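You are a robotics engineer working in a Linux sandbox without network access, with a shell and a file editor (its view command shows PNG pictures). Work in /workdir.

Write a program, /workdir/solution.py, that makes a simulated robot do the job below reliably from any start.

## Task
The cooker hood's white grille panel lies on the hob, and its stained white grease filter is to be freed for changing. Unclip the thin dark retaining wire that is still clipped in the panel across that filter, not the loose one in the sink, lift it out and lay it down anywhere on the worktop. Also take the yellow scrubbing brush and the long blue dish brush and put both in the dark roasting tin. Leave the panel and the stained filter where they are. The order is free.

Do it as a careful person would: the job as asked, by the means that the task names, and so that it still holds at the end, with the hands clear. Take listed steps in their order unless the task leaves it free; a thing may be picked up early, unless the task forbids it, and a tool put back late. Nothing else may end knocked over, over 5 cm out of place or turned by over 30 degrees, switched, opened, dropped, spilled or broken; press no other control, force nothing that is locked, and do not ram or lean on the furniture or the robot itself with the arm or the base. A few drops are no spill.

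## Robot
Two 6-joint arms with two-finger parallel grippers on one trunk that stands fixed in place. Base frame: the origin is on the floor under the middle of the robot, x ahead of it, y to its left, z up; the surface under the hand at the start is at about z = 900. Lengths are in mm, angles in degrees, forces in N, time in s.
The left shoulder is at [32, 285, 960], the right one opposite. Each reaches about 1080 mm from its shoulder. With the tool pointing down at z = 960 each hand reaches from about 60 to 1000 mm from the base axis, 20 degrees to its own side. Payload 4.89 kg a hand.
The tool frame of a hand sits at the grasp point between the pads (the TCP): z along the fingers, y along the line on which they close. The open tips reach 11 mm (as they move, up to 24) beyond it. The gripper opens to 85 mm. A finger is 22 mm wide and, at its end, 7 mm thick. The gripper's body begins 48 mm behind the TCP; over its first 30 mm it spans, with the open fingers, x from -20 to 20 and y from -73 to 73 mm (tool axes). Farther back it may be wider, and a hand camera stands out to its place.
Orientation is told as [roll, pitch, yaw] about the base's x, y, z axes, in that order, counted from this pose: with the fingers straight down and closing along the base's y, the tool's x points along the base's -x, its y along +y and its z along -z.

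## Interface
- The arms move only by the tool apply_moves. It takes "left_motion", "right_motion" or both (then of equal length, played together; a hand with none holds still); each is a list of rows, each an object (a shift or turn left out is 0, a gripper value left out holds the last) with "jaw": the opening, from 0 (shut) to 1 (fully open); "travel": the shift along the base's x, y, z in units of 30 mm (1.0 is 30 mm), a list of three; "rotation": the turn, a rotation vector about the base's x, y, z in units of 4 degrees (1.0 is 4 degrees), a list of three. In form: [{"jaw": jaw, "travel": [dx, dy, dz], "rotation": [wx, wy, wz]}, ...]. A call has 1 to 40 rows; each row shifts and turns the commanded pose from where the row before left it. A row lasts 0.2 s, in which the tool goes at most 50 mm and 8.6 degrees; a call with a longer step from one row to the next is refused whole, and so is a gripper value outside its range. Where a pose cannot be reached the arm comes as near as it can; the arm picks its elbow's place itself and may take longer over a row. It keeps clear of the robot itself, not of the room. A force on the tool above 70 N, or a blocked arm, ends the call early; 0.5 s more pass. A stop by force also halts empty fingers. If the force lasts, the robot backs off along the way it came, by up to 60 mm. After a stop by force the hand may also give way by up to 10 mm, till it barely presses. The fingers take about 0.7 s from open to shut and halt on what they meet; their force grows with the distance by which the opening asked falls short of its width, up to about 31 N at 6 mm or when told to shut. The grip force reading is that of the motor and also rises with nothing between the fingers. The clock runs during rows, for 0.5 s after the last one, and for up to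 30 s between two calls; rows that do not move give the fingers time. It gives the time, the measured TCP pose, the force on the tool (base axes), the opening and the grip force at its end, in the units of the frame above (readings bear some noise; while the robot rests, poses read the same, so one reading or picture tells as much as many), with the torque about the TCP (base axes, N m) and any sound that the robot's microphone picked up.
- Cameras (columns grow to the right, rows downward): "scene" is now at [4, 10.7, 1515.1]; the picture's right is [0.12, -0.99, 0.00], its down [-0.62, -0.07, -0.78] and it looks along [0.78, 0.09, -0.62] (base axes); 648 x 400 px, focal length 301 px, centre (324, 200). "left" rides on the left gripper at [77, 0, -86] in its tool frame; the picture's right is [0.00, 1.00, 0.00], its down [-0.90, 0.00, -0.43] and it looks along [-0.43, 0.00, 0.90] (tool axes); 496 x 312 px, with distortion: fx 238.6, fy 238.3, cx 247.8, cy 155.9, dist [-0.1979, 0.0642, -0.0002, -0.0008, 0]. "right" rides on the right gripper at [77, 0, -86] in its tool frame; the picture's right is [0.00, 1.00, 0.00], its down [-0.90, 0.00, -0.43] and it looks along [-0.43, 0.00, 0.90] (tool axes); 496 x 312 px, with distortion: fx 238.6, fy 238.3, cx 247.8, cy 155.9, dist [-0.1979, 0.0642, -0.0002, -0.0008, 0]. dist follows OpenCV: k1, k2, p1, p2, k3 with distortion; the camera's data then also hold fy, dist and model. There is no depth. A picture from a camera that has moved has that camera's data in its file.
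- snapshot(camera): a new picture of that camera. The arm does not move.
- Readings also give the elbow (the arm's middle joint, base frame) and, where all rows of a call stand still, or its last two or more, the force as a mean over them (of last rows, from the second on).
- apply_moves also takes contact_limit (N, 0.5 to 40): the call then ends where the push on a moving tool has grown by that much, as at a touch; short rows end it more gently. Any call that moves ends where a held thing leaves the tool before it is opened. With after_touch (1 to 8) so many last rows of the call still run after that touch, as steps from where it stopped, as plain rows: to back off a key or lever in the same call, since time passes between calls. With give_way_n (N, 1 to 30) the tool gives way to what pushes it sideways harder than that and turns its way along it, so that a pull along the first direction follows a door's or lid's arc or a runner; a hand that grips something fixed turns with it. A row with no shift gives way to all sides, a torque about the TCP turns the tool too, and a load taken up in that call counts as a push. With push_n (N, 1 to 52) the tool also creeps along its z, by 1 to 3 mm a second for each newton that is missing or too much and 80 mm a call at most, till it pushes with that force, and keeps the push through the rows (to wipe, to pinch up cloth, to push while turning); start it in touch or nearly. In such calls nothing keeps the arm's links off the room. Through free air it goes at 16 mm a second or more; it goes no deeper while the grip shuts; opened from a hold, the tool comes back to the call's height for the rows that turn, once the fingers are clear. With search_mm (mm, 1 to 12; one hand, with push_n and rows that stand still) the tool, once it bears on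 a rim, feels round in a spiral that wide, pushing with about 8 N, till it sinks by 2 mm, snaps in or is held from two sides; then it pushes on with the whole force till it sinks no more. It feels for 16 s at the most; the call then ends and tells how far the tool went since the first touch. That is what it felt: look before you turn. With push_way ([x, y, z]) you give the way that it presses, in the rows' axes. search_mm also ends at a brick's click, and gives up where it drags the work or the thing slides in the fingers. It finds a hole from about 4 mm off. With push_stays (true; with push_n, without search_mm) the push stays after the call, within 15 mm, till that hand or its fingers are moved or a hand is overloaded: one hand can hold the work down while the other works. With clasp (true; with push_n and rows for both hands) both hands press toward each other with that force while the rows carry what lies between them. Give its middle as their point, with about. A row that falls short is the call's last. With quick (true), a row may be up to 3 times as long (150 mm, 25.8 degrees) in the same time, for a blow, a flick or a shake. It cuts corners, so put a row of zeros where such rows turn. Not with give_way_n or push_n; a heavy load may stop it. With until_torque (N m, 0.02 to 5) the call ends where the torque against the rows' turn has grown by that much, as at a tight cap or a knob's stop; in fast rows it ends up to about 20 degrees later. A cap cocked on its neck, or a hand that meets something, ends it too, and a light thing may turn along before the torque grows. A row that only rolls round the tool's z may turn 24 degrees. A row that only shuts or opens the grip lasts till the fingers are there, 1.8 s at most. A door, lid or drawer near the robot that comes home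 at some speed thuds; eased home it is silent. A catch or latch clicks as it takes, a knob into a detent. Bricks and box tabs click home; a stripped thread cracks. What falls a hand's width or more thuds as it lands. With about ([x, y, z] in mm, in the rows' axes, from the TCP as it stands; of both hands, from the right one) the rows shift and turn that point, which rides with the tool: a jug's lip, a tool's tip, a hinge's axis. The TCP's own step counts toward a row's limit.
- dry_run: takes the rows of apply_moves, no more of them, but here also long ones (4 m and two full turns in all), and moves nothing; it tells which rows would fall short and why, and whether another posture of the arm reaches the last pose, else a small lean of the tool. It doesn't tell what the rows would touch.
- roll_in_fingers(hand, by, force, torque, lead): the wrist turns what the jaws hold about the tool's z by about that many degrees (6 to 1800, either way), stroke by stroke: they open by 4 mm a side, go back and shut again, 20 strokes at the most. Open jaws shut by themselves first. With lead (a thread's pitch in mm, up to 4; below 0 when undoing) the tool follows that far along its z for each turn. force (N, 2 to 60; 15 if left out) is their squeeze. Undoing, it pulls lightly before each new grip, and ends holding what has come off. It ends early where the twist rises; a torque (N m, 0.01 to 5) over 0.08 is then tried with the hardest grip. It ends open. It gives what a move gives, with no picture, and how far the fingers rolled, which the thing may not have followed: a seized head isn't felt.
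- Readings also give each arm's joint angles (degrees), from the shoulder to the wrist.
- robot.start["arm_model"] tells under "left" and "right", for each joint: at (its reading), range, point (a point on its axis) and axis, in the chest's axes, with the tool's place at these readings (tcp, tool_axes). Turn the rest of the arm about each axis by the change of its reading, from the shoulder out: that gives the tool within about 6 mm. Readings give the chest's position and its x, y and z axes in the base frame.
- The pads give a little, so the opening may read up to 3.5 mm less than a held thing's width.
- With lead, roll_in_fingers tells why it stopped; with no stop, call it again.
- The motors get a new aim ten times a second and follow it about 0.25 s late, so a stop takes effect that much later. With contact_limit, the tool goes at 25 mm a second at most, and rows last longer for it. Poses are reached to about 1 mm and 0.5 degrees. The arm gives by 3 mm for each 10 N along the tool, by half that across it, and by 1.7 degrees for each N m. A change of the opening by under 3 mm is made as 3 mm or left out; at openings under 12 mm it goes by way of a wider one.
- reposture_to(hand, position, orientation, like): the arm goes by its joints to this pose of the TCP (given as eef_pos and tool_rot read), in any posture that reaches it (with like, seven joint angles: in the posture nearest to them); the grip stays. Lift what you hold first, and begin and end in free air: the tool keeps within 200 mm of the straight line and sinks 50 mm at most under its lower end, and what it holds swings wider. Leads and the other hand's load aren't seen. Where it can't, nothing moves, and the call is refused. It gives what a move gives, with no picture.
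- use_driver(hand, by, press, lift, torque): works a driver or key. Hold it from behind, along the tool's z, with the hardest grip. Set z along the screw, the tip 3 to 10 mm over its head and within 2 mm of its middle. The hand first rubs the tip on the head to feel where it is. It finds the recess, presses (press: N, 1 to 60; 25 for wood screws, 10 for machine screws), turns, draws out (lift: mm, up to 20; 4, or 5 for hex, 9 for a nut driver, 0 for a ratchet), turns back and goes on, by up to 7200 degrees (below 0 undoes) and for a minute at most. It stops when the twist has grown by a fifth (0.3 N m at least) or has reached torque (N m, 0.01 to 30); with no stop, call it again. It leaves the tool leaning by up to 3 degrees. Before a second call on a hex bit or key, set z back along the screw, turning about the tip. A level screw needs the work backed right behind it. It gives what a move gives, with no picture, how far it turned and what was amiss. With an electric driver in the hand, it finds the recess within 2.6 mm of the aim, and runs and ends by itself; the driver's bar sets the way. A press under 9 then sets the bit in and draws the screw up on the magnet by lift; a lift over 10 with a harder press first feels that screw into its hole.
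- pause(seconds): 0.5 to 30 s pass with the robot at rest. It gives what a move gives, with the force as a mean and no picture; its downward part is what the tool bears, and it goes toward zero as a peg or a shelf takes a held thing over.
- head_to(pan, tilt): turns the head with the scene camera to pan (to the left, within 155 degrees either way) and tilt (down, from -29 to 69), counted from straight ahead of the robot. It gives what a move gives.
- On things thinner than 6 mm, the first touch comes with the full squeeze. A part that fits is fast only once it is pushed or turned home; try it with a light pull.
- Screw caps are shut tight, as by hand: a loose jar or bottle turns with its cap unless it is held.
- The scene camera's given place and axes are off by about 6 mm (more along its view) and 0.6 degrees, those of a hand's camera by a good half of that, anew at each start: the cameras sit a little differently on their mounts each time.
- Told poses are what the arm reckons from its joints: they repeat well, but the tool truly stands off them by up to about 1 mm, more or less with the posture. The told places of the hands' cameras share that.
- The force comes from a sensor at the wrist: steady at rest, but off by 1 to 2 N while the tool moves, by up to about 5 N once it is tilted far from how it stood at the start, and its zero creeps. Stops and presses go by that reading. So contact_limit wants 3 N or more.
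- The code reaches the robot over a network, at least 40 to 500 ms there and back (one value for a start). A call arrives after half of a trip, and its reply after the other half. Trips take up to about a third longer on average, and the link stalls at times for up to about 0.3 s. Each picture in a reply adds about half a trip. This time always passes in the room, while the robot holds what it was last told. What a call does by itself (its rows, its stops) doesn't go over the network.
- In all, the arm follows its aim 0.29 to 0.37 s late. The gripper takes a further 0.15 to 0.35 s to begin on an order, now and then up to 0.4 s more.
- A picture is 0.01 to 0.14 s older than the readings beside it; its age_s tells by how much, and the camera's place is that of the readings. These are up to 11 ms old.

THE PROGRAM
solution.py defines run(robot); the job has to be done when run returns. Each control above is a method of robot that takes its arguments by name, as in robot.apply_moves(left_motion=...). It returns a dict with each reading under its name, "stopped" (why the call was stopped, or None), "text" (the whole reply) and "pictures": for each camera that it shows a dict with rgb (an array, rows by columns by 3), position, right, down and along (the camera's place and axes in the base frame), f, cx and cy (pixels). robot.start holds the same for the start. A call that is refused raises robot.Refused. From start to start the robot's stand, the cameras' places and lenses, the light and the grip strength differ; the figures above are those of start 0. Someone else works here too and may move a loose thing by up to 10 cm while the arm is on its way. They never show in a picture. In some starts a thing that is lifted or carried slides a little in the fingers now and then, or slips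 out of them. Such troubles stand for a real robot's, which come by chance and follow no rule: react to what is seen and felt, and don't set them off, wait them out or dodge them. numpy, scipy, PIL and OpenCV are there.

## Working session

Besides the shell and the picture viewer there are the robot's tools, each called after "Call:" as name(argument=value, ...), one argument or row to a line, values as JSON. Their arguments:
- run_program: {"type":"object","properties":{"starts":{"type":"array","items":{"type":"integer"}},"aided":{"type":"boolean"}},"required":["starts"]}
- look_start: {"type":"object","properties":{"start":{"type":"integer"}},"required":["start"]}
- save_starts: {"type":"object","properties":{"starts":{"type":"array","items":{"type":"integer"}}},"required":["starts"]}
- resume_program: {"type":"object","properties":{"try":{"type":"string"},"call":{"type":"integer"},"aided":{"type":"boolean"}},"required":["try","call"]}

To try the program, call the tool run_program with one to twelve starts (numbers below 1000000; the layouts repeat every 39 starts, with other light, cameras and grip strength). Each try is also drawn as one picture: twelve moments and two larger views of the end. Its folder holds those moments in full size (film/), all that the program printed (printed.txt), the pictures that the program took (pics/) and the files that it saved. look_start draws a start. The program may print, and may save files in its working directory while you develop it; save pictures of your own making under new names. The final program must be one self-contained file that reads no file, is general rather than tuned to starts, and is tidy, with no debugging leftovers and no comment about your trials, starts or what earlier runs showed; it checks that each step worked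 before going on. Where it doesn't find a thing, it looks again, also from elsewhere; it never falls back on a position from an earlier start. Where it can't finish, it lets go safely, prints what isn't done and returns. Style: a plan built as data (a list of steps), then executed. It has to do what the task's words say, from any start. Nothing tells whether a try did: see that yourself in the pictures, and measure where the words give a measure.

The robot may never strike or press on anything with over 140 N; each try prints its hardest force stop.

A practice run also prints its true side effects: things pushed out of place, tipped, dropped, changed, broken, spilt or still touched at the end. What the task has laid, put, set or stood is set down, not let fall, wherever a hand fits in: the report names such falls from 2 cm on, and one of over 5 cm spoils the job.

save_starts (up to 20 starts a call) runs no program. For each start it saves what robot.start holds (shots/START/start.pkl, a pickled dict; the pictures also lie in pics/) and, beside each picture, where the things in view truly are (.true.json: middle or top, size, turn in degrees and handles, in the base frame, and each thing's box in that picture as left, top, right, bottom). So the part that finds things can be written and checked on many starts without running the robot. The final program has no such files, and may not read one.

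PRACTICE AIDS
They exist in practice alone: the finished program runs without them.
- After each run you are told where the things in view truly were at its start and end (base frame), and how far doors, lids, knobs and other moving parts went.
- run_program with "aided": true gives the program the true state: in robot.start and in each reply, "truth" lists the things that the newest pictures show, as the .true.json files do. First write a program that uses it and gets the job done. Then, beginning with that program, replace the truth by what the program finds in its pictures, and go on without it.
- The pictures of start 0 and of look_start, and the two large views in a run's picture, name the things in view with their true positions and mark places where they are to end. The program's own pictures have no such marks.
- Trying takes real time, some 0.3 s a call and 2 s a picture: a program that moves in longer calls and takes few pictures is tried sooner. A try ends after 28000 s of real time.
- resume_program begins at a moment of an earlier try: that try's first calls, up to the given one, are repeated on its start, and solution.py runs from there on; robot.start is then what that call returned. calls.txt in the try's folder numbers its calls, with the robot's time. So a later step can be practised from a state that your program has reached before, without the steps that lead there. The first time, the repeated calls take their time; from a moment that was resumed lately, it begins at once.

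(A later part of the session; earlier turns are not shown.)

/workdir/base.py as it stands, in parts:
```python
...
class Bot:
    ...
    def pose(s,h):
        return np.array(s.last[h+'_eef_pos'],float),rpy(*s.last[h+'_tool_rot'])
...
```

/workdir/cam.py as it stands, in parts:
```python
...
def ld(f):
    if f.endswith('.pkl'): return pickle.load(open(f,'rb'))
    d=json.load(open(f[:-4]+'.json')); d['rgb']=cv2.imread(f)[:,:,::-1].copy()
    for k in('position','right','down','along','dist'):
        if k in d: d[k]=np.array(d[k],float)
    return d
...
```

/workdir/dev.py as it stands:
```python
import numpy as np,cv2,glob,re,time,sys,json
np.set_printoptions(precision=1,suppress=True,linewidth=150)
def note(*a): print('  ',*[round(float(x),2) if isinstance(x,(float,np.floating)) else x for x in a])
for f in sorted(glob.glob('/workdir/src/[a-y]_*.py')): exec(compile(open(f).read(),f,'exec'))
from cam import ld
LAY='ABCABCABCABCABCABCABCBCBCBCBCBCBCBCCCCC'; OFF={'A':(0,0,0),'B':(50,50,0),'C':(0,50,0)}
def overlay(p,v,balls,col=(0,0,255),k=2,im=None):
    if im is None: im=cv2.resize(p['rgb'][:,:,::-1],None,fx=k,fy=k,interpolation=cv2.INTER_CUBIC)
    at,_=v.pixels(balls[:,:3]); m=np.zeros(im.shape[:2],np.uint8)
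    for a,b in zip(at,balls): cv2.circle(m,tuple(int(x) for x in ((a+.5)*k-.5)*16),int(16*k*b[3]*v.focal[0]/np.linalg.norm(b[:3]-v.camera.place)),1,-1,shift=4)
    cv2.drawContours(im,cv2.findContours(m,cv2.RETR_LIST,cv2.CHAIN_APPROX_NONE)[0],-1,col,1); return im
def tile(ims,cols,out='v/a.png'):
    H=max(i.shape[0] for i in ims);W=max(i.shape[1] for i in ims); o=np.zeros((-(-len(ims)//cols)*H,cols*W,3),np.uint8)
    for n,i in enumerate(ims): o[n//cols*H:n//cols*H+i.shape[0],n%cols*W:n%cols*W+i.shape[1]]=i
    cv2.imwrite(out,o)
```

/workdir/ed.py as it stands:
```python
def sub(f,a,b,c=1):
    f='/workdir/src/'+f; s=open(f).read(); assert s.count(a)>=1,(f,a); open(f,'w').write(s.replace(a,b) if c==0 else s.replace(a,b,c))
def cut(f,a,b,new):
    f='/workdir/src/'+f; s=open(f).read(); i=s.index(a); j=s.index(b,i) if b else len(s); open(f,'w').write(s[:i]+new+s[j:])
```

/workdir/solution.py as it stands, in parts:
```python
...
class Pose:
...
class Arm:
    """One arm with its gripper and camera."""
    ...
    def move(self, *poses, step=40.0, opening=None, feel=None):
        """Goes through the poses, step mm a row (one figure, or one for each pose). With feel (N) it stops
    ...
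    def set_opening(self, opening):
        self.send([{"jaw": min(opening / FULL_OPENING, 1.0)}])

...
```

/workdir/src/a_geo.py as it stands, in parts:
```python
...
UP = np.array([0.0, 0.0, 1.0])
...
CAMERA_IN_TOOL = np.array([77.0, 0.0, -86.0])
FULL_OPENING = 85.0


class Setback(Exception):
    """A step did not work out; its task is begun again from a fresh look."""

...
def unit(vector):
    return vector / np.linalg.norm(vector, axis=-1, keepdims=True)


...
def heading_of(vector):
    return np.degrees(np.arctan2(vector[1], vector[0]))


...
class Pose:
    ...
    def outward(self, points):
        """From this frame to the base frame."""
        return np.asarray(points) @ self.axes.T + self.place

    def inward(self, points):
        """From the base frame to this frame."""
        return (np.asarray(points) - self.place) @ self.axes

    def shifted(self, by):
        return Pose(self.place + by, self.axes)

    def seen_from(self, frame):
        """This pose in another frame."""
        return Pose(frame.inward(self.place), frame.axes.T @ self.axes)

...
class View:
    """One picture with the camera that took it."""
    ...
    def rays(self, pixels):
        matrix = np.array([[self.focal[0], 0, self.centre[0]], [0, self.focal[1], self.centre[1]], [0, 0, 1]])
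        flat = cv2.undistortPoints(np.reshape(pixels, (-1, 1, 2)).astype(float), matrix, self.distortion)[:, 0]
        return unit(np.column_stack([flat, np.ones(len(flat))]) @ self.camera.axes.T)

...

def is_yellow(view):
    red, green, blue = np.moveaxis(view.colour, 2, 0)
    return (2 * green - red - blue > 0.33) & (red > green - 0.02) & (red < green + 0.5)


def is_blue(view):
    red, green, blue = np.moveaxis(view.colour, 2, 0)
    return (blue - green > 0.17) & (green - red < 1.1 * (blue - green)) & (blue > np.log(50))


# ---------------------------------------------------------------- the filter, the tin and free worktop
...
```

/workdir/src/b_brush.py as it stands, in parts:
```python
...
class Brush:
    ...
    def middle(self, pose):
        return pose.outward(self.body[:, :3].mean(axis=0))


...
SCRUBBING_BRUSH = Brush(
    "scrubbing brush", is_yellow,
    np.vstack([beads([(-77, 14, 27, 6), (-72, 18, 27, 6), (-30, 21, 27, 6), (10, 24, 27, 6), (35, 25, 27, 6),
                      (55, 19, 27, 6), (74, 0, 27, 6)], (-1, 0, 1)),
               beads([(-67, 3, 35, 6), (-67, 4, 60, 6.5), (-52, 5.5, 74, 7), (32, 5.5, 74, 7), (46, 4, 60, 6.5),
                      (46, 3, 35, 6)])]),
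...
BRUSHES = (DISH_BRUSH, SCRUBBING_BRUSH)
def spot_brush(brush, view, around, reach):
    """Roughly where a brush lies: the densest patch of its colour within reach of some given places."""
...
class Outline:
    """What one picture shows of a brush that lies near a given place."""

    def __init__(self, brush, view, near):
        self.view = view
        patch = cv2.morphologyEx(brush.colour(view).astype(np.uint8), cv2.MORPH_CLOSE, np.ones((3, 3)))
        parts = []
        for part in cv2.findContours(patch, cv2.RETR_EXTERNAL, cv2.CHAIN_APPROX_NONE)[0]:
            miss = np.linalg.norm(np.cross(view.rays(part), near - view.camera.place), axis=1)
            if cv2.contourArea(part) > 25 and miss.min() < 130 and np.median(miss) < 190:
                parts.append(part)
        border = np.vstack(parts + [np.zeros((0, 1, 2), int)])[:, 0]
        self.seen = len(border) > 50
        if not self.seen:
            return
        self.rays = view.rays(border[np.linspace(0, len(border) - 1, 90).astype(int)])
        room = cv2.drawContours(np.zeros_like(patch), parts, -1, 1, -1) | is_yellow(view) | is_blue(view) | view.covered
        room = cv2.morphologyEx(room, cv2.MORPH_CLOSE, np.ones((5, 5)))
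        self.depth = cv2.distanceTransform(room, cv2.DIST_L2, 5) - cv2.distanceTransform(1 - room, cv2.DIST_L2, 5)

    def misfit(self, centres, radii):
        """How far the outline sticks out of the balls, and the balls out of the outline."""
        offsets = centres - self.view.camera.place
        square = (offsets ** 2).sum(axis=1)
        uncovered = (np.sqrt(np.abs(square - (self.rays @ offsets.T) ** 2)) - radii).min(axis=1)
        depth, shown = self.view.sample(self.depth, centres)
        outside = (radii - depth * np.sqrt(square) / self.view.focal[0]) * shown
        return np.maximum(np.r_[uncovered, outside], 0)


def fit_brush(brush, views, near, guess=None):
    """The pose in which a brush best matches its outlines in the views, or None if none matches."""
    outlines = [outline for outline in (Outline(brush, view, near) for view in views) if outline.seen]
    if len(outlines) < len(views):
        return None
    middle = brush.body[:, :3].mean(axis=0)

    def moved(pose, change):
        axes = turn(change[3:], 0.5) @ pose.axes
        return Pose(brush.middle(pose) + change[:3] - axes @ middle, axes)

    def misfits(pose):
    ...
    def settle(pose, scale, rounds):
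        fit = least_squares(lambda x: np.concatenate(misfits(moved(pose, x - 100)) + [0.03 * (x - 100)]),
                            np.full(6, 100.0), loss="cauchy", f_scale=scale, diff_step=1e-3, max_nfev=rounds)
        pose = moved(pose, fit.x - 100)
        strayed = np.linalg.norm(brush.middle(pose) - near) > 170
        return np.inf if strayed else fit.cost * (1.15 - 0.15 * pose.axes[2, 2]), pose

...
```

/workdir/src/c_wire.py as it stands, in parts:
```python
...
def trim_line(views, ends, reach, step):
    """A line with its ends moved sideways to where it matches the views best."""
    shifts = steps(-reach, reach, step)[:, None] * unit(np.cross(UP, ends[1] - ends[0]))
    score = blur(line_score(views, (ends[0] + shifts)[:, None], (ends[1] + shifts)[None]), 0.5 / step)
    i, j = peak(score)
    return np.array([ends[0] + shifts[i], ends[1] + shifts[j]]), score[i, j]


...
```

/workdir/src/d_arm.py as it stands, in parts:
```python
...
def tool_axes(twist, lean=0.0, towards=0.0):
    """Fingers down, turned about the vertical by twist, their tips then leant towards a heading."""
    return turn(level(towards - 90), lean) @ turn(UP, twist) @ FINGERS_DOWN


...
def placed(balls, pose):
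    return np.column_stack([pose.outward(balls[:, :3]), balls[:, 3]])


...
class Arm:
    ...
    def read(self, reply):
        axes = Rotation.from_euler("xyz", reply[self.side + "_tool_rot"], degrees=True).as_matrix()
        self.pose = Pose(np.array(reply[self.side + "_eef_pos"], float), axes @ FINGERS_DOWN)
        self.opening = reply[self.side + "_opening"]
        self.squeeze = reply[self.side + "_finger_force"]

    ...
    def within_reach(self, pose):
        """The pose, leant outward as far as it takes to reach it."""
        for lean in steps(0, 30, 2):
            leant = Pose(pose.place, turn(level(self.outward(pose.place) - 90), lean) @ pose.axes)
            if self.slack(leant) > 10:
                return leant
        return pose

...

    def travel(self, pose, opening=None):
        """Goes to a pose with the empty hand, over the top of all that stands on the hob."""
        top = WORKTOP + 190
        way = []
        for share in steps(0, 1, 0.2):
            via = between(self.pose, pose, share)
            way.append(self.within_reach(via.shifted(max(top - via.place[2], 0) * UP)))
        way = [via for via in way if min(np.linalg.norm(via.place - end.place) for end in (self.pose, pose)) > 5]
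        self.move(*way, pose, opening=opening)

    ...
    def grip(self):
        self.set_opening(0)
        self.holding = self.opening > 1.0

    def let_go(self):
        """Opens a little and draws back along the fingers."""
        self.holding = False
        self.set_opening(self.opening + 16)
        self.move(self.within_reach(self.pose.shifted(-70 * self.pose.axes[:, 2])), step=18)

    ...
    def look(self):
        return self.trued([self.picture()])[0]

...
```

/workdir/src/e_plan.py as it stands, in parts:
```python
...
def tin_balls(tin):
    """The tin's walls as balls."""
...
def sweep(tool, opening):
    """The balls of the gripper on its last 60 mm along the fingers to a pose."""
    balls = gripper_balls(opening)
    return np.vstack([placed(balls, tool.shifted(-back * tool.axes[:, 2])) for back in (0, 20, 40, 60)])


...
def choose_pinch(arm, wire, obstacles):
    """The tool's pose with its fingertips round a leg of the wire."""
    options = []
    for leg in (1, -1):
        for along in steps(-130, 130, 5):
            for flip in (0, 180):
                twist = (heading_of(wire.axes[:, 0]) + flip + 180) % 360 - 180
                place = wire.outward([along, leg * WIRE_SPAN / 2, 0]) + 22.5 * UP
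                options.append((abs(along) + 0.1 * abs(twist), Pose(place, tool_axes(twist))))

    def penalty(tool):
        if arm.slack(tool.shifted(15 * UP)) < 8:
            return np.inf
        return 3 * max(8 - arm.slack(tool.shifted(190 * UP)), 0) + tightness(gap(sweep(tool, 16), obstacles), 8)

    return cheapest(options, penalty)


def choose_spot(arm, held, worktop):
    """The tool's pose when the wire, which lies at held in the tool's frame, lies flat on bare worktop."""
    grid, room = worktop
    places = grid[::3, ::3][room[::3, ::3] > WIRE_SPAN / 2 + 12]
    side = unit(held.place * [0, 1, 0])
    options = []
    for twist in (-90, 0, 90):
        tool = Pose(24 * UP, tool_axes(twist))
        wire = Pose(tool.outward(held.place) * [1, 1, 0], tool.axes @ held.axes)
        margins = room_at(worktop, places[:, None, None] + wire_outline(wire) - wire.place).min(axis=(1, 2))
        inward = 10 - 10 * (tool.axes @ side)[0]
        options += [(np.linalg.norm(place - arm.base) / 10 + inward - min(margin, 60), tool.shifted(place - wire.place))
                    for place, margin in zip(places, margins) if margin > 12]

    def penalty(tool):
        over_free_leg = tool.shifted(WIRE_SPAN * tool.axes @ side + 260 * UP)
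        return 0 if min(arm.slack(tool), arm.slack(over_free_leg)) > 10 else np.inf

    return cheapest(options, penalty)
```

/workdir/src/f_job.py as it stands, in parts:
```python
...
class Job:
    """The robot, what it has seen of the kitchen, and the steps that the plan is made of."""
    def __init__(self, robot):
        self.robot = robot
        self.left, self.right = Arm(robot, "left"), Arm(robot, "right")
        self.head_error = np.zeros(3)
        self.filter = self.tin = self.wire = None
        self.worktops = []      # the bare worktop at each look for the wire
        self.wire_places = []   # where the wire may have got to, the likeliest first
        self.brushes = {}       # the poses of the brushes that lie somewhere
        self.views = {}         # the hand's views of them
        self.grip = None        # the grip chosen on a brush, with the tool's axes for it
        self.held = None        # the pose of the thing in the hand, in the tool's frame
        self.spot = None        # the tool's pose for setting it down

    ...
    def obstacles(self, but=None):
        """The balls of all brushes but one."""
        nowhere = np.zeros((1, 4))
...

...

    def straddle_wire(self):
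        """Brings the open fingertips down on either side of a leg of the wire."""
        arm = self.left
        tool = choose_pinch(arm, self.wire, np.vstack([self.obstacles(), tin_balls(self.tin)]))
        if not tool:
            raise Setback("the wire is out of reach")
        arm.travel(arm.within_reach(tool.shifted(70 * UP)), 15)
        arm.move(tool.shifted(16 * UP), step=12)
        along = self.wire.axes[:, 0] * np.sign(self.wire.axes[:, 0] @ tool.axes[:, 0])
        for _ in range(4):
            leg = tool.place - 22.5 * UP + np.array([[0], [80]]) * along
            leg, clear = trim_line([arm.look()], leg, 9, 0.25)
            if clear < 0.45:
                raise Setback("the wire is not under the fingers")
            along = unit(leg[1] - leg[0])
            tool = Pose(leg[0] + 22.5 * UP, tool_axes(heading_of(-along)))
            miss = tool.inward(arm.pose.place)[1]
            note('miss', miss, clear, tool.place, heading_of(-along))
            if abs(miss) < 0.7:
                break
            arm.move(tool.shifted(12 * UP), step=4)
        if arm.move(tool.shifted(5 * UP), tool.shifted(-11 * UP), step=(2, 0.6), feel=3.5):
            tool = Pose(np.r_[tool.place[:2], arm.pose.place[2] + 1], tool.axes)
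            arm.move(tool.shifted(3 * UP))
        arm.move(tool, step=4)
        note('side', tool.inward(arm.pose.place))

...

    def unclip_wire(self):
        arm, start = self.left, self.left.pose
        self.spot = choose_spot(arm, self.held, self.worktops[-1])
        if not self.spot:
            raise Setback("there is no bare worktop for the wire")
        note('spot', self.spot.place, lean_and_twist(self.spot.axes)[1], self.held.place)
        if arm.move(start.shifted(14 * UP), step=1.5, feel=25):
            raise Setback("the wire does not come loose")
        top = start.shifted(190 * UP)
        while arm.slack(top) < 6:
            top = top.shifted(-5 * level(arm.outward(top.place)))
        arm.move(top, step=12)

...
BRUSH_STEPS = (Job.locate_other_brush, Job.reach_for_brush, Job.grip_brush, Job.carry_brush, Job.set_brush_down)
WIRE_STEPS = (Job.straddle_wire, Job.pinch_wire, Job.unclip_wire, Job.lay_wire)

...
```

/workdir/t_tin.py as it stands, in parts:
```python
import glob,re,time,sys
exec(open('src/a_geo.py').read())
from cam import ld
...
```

```bash
cd /workdir; grep -n -E " (19[89]|20[0-9])\.[0-9] s" runs/015_start10/calls.txt; ls runs/015_start10/pics/*.png | sed -n '22,26p'; grep -E "PIC (19|20|21|22)\b" runs/015_start10/log.txt | cut -c1-60;  cat src/[a-e]_*.py > solution.py; cat >> solution.py <<'E'
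np.set_printoptions(precision=1, suppress=True, linewidth=200)
def note(*a): pass
last={}
def trace(arm,r,o): last.update(r)
def run(robot):
    arm=Arm(robot,'left'); p0=arm.pose
    def say(tag): print(tag,arm.pose.place,last['left_ft_force'],arm.opening,arm.squeeze,(last['stopped'] or '')[:17],'POP' if 'heard' in last['text'] else '')
    at=lambda z,dy=0: Pose(np.r_[p0.place[:2]+[0,dy],z],p0.axes)
    for d in (0,.5,1,1.5,2,2.5):
        try:
            arm.move(at(983+np.random.rand()),step=4); arm.set_opening(0)
            arm.move(at(970),step=.6,feel=3.5); say('touch'); z=arm.pose.place[2]
            arm.move(at(z+3)); arm.set_opening(15)
            arm.move(at(z-d),step=2); say(f'  down {d}')
            arm.set_opening(0); say('   shut')
        except Setback as e: say('   !!')
        arm.set_opening(15)
E
```

```text
98:98 198.4 s apply_moves
99:99 200.2 s apply_moves
100:100 200.2 s snapshot
101:101 207.0 s apply_moves
102:102 207.9 s apply_moves
103:103 209.2 s apply_moves
runs/015_start10/pics/053_right.png
runs/015_start10/pics/056_right.png
runs/015_start10/pics/058_right.png
runs/015_start10/pics/062_right.png
runs/015_start10/pics/067_scene.png
   PIC 19 right
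   PIC 20 right
   PIC 21 right
   PIC 22 right
```

Call:
resume_program(
  try="015_start10",
  call=100,
)

```text
start 10: the program ran to its end; ended at 272 s after 48 calls; force stops 0; side effects: none; picture: runs/016_start10/film.png
truly, at the start (base frame, mm): hood grille panel middle [932.0, 0.0, 998.0], turned -90.0 degrees; scrubbing brush middle [887.0, -120.0, 991.0], turned 0.0 degrees; roasting tin middle [555.0, 200.0, 932.0], turned -90.0 degrees; dish brush middle [967.0, -167.0, 990.0], turned -92.0 degrees
truly, at the end (base frame, mm): hood grille panel middle [932.0, -1.0, 998.0], turned -90.0 degrees; scrubbing brush middle [506.0, 190.0, 946.0], turned 90.0 degrees; roasting tin middle [555.0, 200.0, 932.0], turned -90.0 degrees; dish brush middle [612.0, 187.0, 924.0], turned -93.0 degrees; retaining wire middle [911.0, 146.0, 954.0], turned -90.0 degrees; left pan support middle [950.0, 134.0, 925.0], turned -90.0 degrees; used grease filter middle [910.0, 0.0, 948.0], its own corners [[725.0, 266.0, 948.0], [725.0, -267.0, 948.0], [1095.0, -267.0, 948.0], [1095.0, 266.0, 948.0]], 100% lying open; right pan support middle [948.0, -83.0, 925.0], turned -90.0 degrees; top drawer unit drawer middle [657.0, 573.0, 778.0], slid to 0.0 (shut 0.0, open 475.0); spaghetti tin middle [1138.0, 545.0, 1037.0], turned -90.0 degrees
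truly, parts that move: oven mode dial turns from 0 (shut) to 270 (open) degrees: 0 at the start, 0 to 0 on the way, 0 at the end; kitchen door turns from 0 (shut) to 90 (open) degrees: 90 at the start, 90 to 90 on the way, 90 at the end; top drawer unit drawer slides from 0 (shut) to 475 (open) mm: 0 at the start, 0 to 0 on the way, 0 at the end; oven temperature dial turns from 0 (shut) to 260 (open) degrees: 0 at the start, 0 to 0 on the way, 0 at the end
touch [821.1 235.9 979. ] [-0.1, 0.2, 1.7] 0.0 29.1 stopped in row 13 
  down 0 [820.9 235.9 978.9] [-0.2, 0.6, -0.1] 14.7 0.1  
   shut [820.7 236.8 979. ] [0.0, 1.4, 0.3] 0.0 32.2  
touch [821.1 235.5 979.2] [0.1, 0.7, 1.3] 0.0 32.3 stopped in row 12 
  down 0.5 [821.  235.7 978.2] [-0.4, 0.6, 0.7] 14.7 0.0  
   shut [821.2 235.6 979.1] [-0.2, 1.0, 1.5] 0.0 32.8  
touch [821.3 236.2 978.9] [0.0, 0.8, 0.0] 0.0 29.9 stopped in row 13 
  down 1 [821.2 235.9 977.7] [-0.6, 1.1, 0.7] 14.7 0.0  
   shut [821.  235.8 979. ] [-0.7, 0.5, 3.6] 0.0 30.1  
touch [821.1 236.  979. ] [-0.2, 0.2, 1.3] 0.0 31.7 stopped in row 12 
  down 1.5 [821.2 235.9 977. ] [0.7, 0.4, 0.4] 14.7 0.1  
   shut [820.9 235.8 978.6] [-0.5, 0.9, 4.8] 0.0 30.1  
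touch [820.9 236.5 979.2] [0.1, 0.6, 1.6] 0.0 31.9 stopped in row 11 
  down 2 [820.8 236.5 977. ] [-0.3, 0.9, 0.7] 14.7 0.1  
   shut [820.4 236.4 978.8] [-1.4, 0.1, 4.2] 0.0 30.0  
touch [821.1 236.  978.9] [-0.4, 0.4, 1.2] 0.0 30.2 stopped in row 12 
  down 2.5 [821.2 236.1 975.7] [0.9, 0.0, 0.3] 14.7 0.0  
   shut [821.  236.1 975.7] [0.1, 0.9, 0.4] 2.1 33.5
```

Call:
resume_program(
  try="013_start0",
  call=263,
)

```text
start 0: the program ran to its end; ended at 518 s after 48 calls; force stops 0; side effects: none; picture: runs/017_start0/film.png
truly, at the start (base frame, mm): hood grille panel middle [882.0, -50.0, 998.0], turned -90.0 degrees; scrubbing brush middle [837.0, -170.0, 991.0], turned 0.0 degrees; roasting tin middle [505.0, 150.0, 932.0], turned -90.0 degrees; dish brush middle [917.0, -217.0, 990.0], turned -92.0 degrees; oven mode dial middle [347.0, 92.0, 806.0], turned to 0.0 degrees (shut 0.0, open 270.0); retaining wire middle [861.0, 97.0, 954.0], turned -90.0 degrees
truly, at the end (base frame, mm): hood grille panel middle [882.0, -50.0, 998.0], turned -90.0 degrees; scrubbing brush middle [463.0, 143.0, 946.0], turned 91.0 degrees; roasting tin middle [505.0, 150.0, 932.0], turned -90.0 degrees; dish brush middle [565.0, 138.0, 924.0], turned -91.0 degrees; retaining wire middle [861.0, 97.0, 954.0], turned -90.0 degrees; left pan support middle [900.0, 84.0, 925.0], turned -90.0 degrees; used grease filter middle [860.0, -50.0, 948.0], its own corners [[675.0, 217.0, 948.0], [675.0, -316.0, 948.0], [1045.0, -316.0, 948.0], [1045.0, 217.0, 948.0]], 100% lying open; right pan support middle [898.0, -133.0, 925.0], turned -90.0 degrees; spaghetti tin middle [1088.0, 495.0, 1037.0], turned -90.0 degrees; top drawer unit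 drawer middle [607.0, 523.0, 778.0], slid to 0.0 (shut 0.0, open 475.0)
truly, parts that move: oven mode dial turns from 0 (shut) to 270 (open) degrees: 0 at the start, 0 to 0 on the way, 0 at the end; top drawer unit drawer slides from 0 (shut) to 475 (open) mm: 0 at the start, 0 to 0 on the way, 0 at the end
touch [810.7 186.6 979. ] [0.5, 0.7, 1.1] 0.0 21.1 stopped in row 12 
  down 0 [811.2 187.4 978.2] [0.3, -0.3, -0.2] 14.8 0.0  
   shut [811.  187.2 979. ] [-0.1, -0.9, 1.5] 0.0 24.9  
touch [811.1 187.1 979.2] [0.7, 0.4, 0.6] 0.0 20.9 stopped in row 12 
  down 0.5 [810.8 186.7 978.6] [0.8, 0.7, 0.0] 14.8 0.0  
   shut [810.8 186.9 978.9] [0.2, -0.3, 1.3] 0.0 20.9  
touch [810.6 187.1 979. ] [0.2, 1.0, 0.3] 0.0 25.3 stopped in row 13 
  down 1 [811.1 187.1 977.7] [0.8, 0.4, 0.2] 14.8 0.0  
   shut [810.9 186.7 978.9] [0.0, 0.3, 2.7] 0.0 20.9  
touch [810.7 187.5 979. ] [0.5, 0.4, 1.2] 0.0 25.7 stopped in row 13 
  down 1.5 [810.5 187.7 977.6] [0.0, -0.1, 0.1] 14.8 0.0  
   shut [810.5 187.3 978.9] [-0.9, 0.7, 3.7] 0.0 21.5  
touch [811.8 186.5 979.2] [0.2, 0.6, 0.5] 0.0 24.9 stopped in row 12 
  down 2 [811.1 186.8 977.2] [0.2, 0.8, 0.5] 14.8 0.0  
   shut [810.9 186.7 978.9] [-1.0, 0.2, 4.4] 0.0 25.1  
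touch [810.7 186.7 979.1] [0.1, 0.4, 0.9] 0.0 25.1 stopped in row 8  
  down 2.5 [810.6 186.5 976.9] [0.4, 0.3, 0.6] 14.8 0.0  
   shut [810.3 186.6 978.9] [-0.8, 0.3, 5.5] 0.0 20.6
```

```bash
cd /workdir; cat > t_f.py <<'E'
exec(open('dev.py').read())
ims=[]
br=SCRUBBING_BRUSH
for d,fs,true in (('runs/015_start10/pics/',('053','056','058','062'),Pose(np.array([887,-120,949.]),np.eye(3))),):
    ps=[ld(d+f+'_right.png') for f in fs]; vs=[View(p,o) for p,o in zip(ps,(85,85,46,46))]
    b=fit_brush(br,vs[:3],br.middle(true),true); print(br.middle(true))
    for p,v in zip(ps,vs):
        o=Outline(br,v,br.middle(true)); m=o.misfit(b.outward(br.body[:,:3]),br.body[:,3]); print(np.minimum(m[:90],10).mean(),np.minimum(m[90:],10).mean())
        im=overlay(p,v,placed(br.body,b),k=2)
        mk=cv2.resize((is_yellow(v)).astype(np.uint8),None,fx=2,fy=2,interpolation=0)
        cv2.drawContours(im,cv2.findContours(mk,cv2.RETR_LIST,1)[0],-1,(255,0,0),1)
        mk=cv2.resize(v.covered.astype(np.uint8),None,fx=2,fy=2,interpolation=0)
        cv2.drawContours(im,cv2.findContours(mk,cv2.RETR_LIST,1)[0],-1,(0,255,0),1); ims.append(im)
tile(ims,2)
E
python3 t_f.py
```

```text
   fit scrubbing brush 0.26 [ 888.3 -120.2  995.7] [0.1 3.4 0.5] 949.63
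[ 883.4 -120.   991. ]
0.16852696139372908 0.2085793438066211
0.1143818336207678 0.24386937194085137
0.10388532248298762 0.38342106813303534
3.0638160860558514 1.1990296633651076
```

View /workdir/v/a.png

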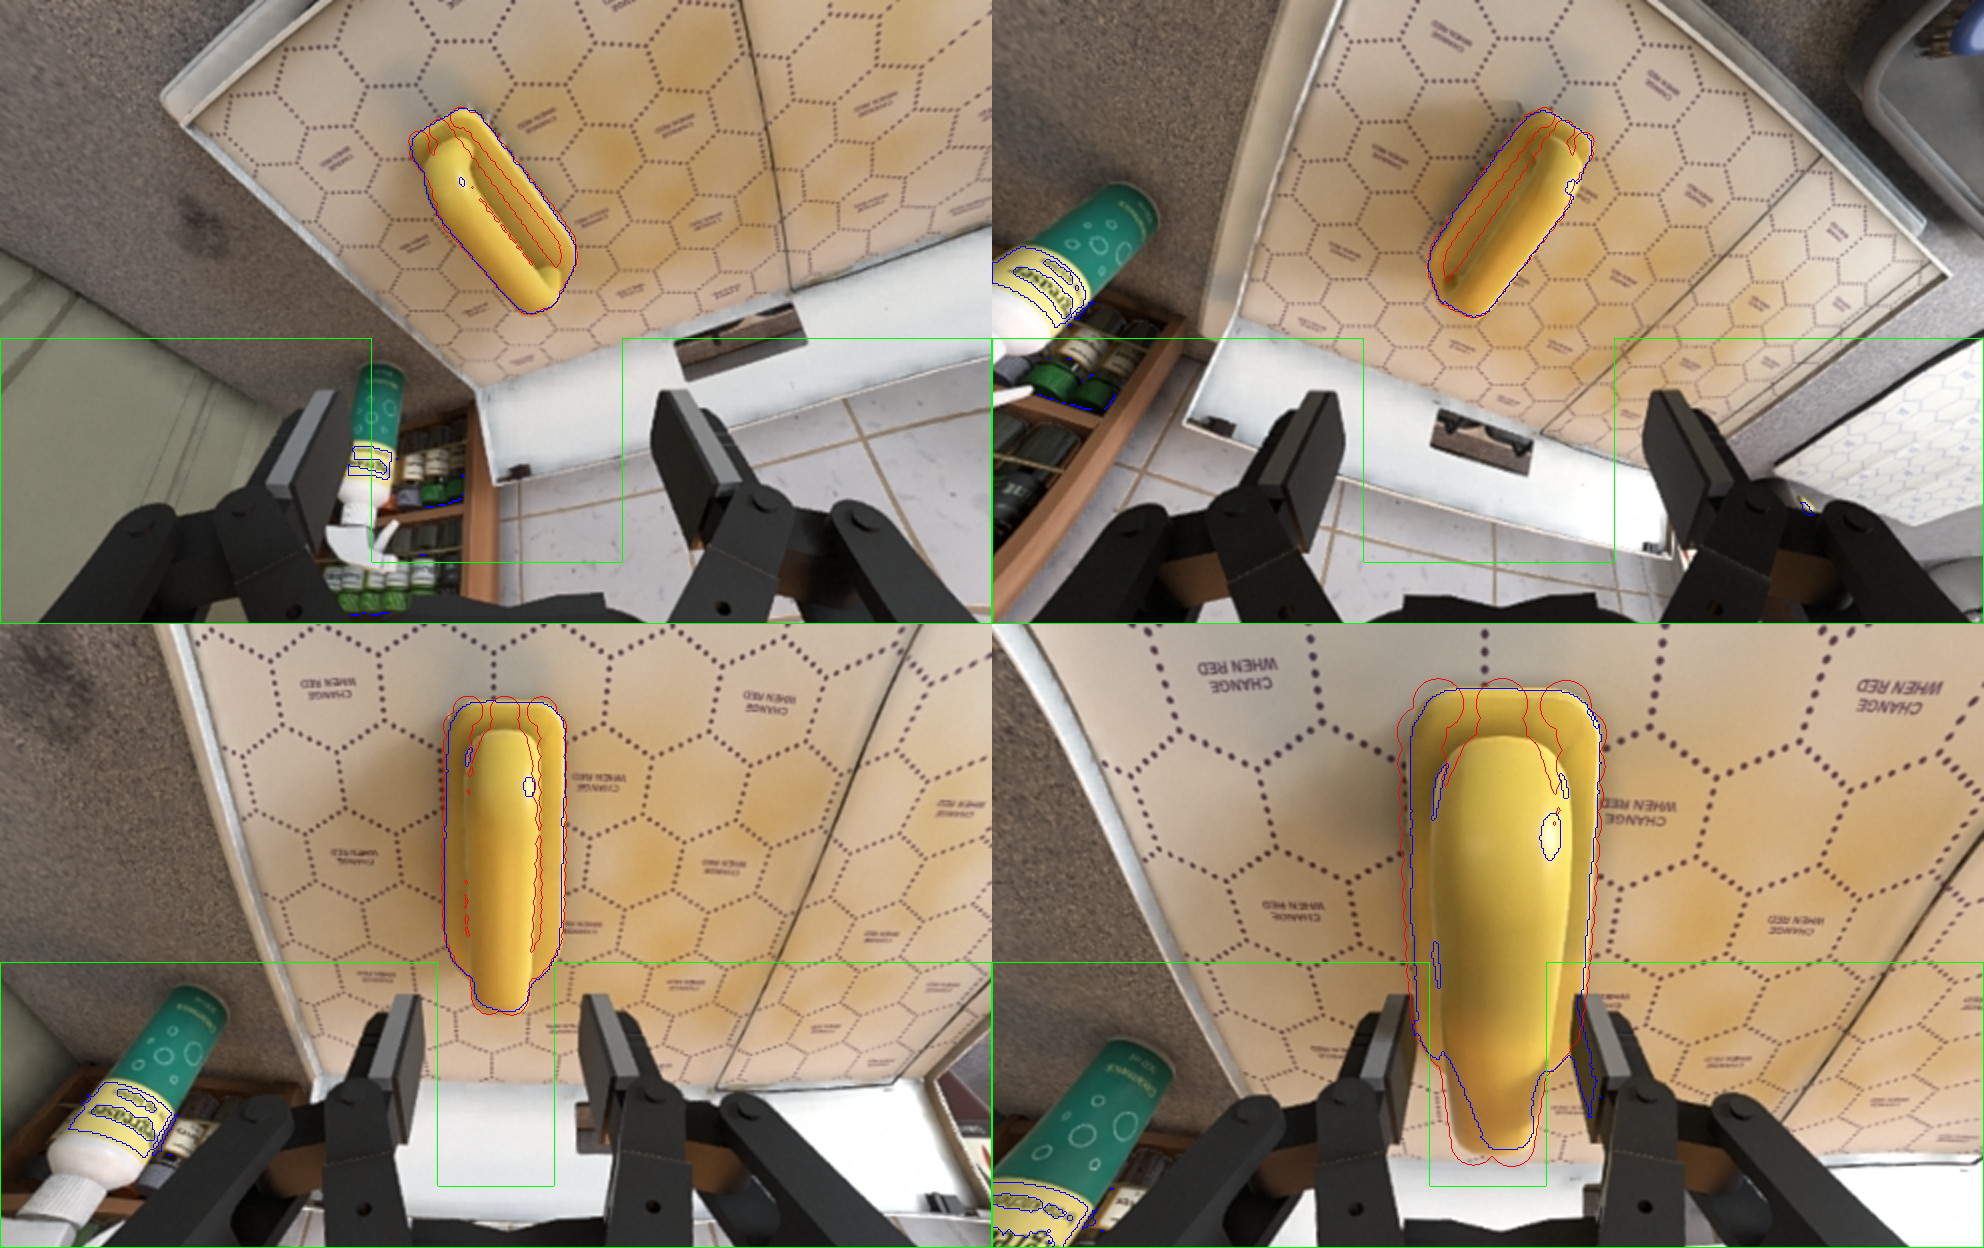

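```bash
cd /workdir; python3 - <<'E'
from ed import *
cut('a_geo.py','def is_yellow','def is_blue','''def is_yellow(view):
    """The yellowish patches of a view that are in good part deep yellow."""
    red, green, blue = np.moveaxis(view.colour, 2, 0)
    pale = (2 * green - red - blue > 0.33) & (red > green - 0.02) & (red < green + 0.5) & (red > np.log(55))
    count, parts = cv2.connectedComponents(pale.astype(np.uint8))
    deep = np.bincount(parts[pale & (green - blue > 0.65) & (red > green + 0.07)], minlength=count)
    return (deep > 0.15 * np.bincount(parts.ravel()))[parts]


''')
sub('b_brush.py','''    """What one picture shows of a brush that lies near a given place."""

    def __init__(self, brush, view, near):''','''    """What one picture shows of a brush that comes within reach of some given places."""

    def __init__(self, brush, view, places, reach):''')
sub('b_brush.py','''            miss = np.linalg.norm(np.cross(view.rays(part), near - view.camera.place), axis=1)
            if cv2.contourArea(part) > 25 and miss.min() < 130 and np.median(miss) < 190:''','''            miss = np.linalg.norm(np.cross(view.rays(part)[:, None], places - view.camera.place), axis=2).min(axis=1)
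            if cv2.contourArea(part) > 25 and miss.min() < reach and np.median(miss) < reach + 60:''')
sub('b_brush.py','''    outlines = [outline for outline in (Outline(brush, view, near) for view in views) if outline.seen]
    if len(outlines) < len(views):''','''    places, reach = (guess.outward(brush.body[::4, :3]), 25) if guess else (near[None], 130)
    outlines = [Outline(brush, view, places, reach) for view in views]
    if not all(outline.seen for outline in outlines):''')
cut('f_job.py','    def straddle_wire','    def unclip_wire','''    def reach_for_wire(self):
        """Brings the fingertips close over a leg of the wire and centres them on it."""
        arm = self.left
        tool = choose_pinch(arm, self.wire, np.vstack([self.obstacles(), tin_balls(self.tin)]))
        if not tool:
            raise Setback("the wire is out of reach")
        arm.travel(arm.within_reach(tool.shifted(70 * UP)), PINCH_OPENING)
        arm.move(tool.shifted(16 * UP), step=12)
        along = self.wire.axes[:, 0] * np.sign(self.wire.axes[:, 0] @ tool.axes[:, 0])
        for _ in range(4):
            leg = tool.place - FINGER_TIP * UP + np.array([[0], [80]]) * along
            leg, clear = trim_line([arm.look()], leg, 9, 0.25)
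            if clear < 0.45:
                raise Setback("the wire is not under the fingers")
            along = unit(leg[1] - leg[0])
            tool = Pose(leg[0] + FINGER_TIP * UP, tool_axes(heading_of(-along)))
            miss = tool.inward(arm.pose.place)[1]
            note('miss', miss, clear, tool.place, heading_of(-along))
            if abs(miss) < 0.7:
                break
            arm.move(tool.shifted(12 * UP), step=4)
        self.spot = tool

    def feel_wire(self):
        """Takes the wire's height by touching it with shut fingers, which spares the soft filter under it."""
        arm, tool = self.left, self.spot
        arm.set_opening(0)
        if not arm.move(tool.shifted(7 * UP), tool.shifted(-10 * UP), step=(2, 0.6), feel=3.5):
            raise Setback("the fingers did not meet the wire")
        self.spot = Pose(np.r_[tool.place[:2], arm.pose.place[2] - PINCH_DEPTH], tool.axes)

    def pinch_wire(self):
        arm, tool = self.left, self.spot
        for _ in range(4):
            if arm.opening < 1.0:
                arm.move(tool.shifted((PINCH_DEPTH + 3) * UP))
            arm.holding = False
            arm.set_opening(PINCH_OPENING)
            arm.settle(tool)
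            note('side', tool.inward(arm.pose.place))
            arm.grip()
            if arm.holding and arm.squeeze > 14:
                break
            if not arm.holding:
                tool = tool.shifted(-0.5 * UP)
        if not arm.holding or arm.opening > 4:
            arm.let_go()
            raise Setback("the fingers did not close on the wire")
        self.held = self.wire.seen_from(arm.pose)

''')
sub('f_job.py','(Job.straddle_wire, Job.pinch_wire,','(Job.reach_for_wire, Job.feel_wire, Job.pinch_wire,')
sub('f_job.py',"# the tool's pose for setting it down","# the tool's pose for the next pinch or setting down")
sub('e_plan.py','+ 22.5 * UP','+ FINGER_TIP * UP')
sub('e_plan.py','Pose(24 * UP,','Pose(FINGER_TIP * UP,')
sub('e_plan.py','sweep(tool, 16)','sweep(tool, PINCH_OPENING)')
sub('a_geo.py','''FULL_OPENING = 85.0
''','''FULL_OPENING = 85.0
FINGER_TIP = 24.0                   # nearly shut fingers reach so far beyond the tool's frame
PINCH_OPENING = 15.0
PINCH_DEPTH = 4.2                   # the wire is pinched so far below where shut fingers touch it
''')
sub('d_arm.py','''    def travel(self''','''    def settle(self, pose):
        """Goes the last few millimetres to a pose, and corrects till its height is right."""
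        for _ in range(4):
            if abs(self.pose.place[2] - pose.place[2]) > 0.35:
                self.move(pose, step=2)

    def travel(self''')
E
./mk.sh; sed -i 's/Outline(br,v,br.middle(true))/Outline(br,v,true.outward(br.body[::4,:3]),25)/' t_f.py; python3 t_f.py
cat > t_y.py <<'E'
exec(open('dev.py').read())
for s in range(0,39):
    v=View(ld(f'shots/{s}/pics/000_scene.png')); o=np.array(OFF[LAY[s]])
    print(s,[(lambda q: q if q is None else (q-o)[:2].round().tolist())(spot_brush(b,v,[np.array([860,-50,0])+o,np.array([505,150,0])+o],480)) for b in BRUSHES],is_yellow(v).sum(),is_blue(v).sum(),end=' | ')
E
python3 t_y.py
```

```text
1264 solution.py
   fit scrubbing brush 0.26 [ 888.3 -120.2  995.7] [0.1 3.4 0.5] 949.63
[ 883.4 -120.   991. ]
0.16852696139372908 0.2085793438066211
0.1143818336207678 0.24386937194085137
0.10388532248298762 0.38342106813303534
0.9630739884350127 1.1990296633651076
0 [[951.0, -257.0], [859.0, -171.0]] 714 197 | 1 [[964.0, -257.0], [872.0, -180.0]] 556 174 | 2 [[948.0, -236.0], [858.0, -161.0]] 754 210 | 3 [[958.0, -249.0], [868.0, -169.0]] 742 237 | 4 [[931.0, -247.0], [843.0, -170.0]] 585 185 | 5 [[927.0, -245.0], [838.0, -174.0]] 711 234 | 6 [[984.0, -158.0], [880.0, -158.0]] 527 117 | 7 [[944.0, -254.0], [854.0, -169.0]] 495 126 | 8 [[942.0, -241.0], [851.0, -174.0]] 533 200 | 9 [[928.0, -250.0], [843.0, -163.0]] 520 136 | 10 [[937.0, -165.0], [838.0, -154.0]] 511 105 | 11 [[972.0, -162.0], [868.0, -162.0]] 526 128 | 12 [[960.0, -252.0], [866.0, -186.0]] 452 176 | 13 [[950.0, -246.0], [859.0, -180.0]] 606 320 | 14 [[944.0, -258.0], [853.0, -174.0]] 544 158 | 15 [[914.0, -236.0], [831.0, -154.0]] 496 121 | 16 [[947.0, -194.0], [850.0, -163.0]] 634 185 | 17 [[935.0, -246.0], [847.0, -170.0]] 831 268 | 18 [[944.0, -250.0],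 [855.0, -181.0]] 624 209 | 19 [[916.0, -232.0], [830.0, -159.0]] 539 134 | 20 [[960.0, -208.0], [865.0, -154.0]] 484 107 | 21 [[952.0, -210.0], [856.0, -173.0]] 886 144 | 22 [[945.0, -241.0], [855.0, -170.0]] 761 325 | 23 [[936.0, -236.0], [844.0, -178.0]] 362 118 | 24 [[953.0, -227.0], [862.0, -154.0]] 765 219 | 25 [[944.0, -247.0], [854.0, -177.0]] 582 195 | 26 [[936.0, -226.0], [846.0, -161.0]] 759 267 | 27 [[958.0, -160.0], [857.0, -175.0]] 571 137 | 28 [[951.0, -162.0], [849.0, -171.0]] 482 122 | 29 [[936.0, -220.0], [848.0, -158.0]] 500 205 | 30 [[938.0, -246.0], [849.0, -177.0]] 791 332 | 31 [[929.0, -237.0], [841.0, -170.0]] 613 198 | 32 [[958.0, -241.0], [866.0, -168.0]] 541 185 | 33 [[964.0, -265.0], [873.0, -175.0]] 790 115 | 34 [[918.0, -224.0], [831.0, -160.0]] 785 325 | 35 [[945.0, -239.0], [855.0, -171.0]] 470 195 | 36 [[928.0, -150.0], [829.0, -162.0]] 819 150 | 37 [[939.0, -237.0], [851.0, -164.0]] 662 215 | 38 [[934.0, -248.0], [845.0, -181.0]] 792 238 | 
```

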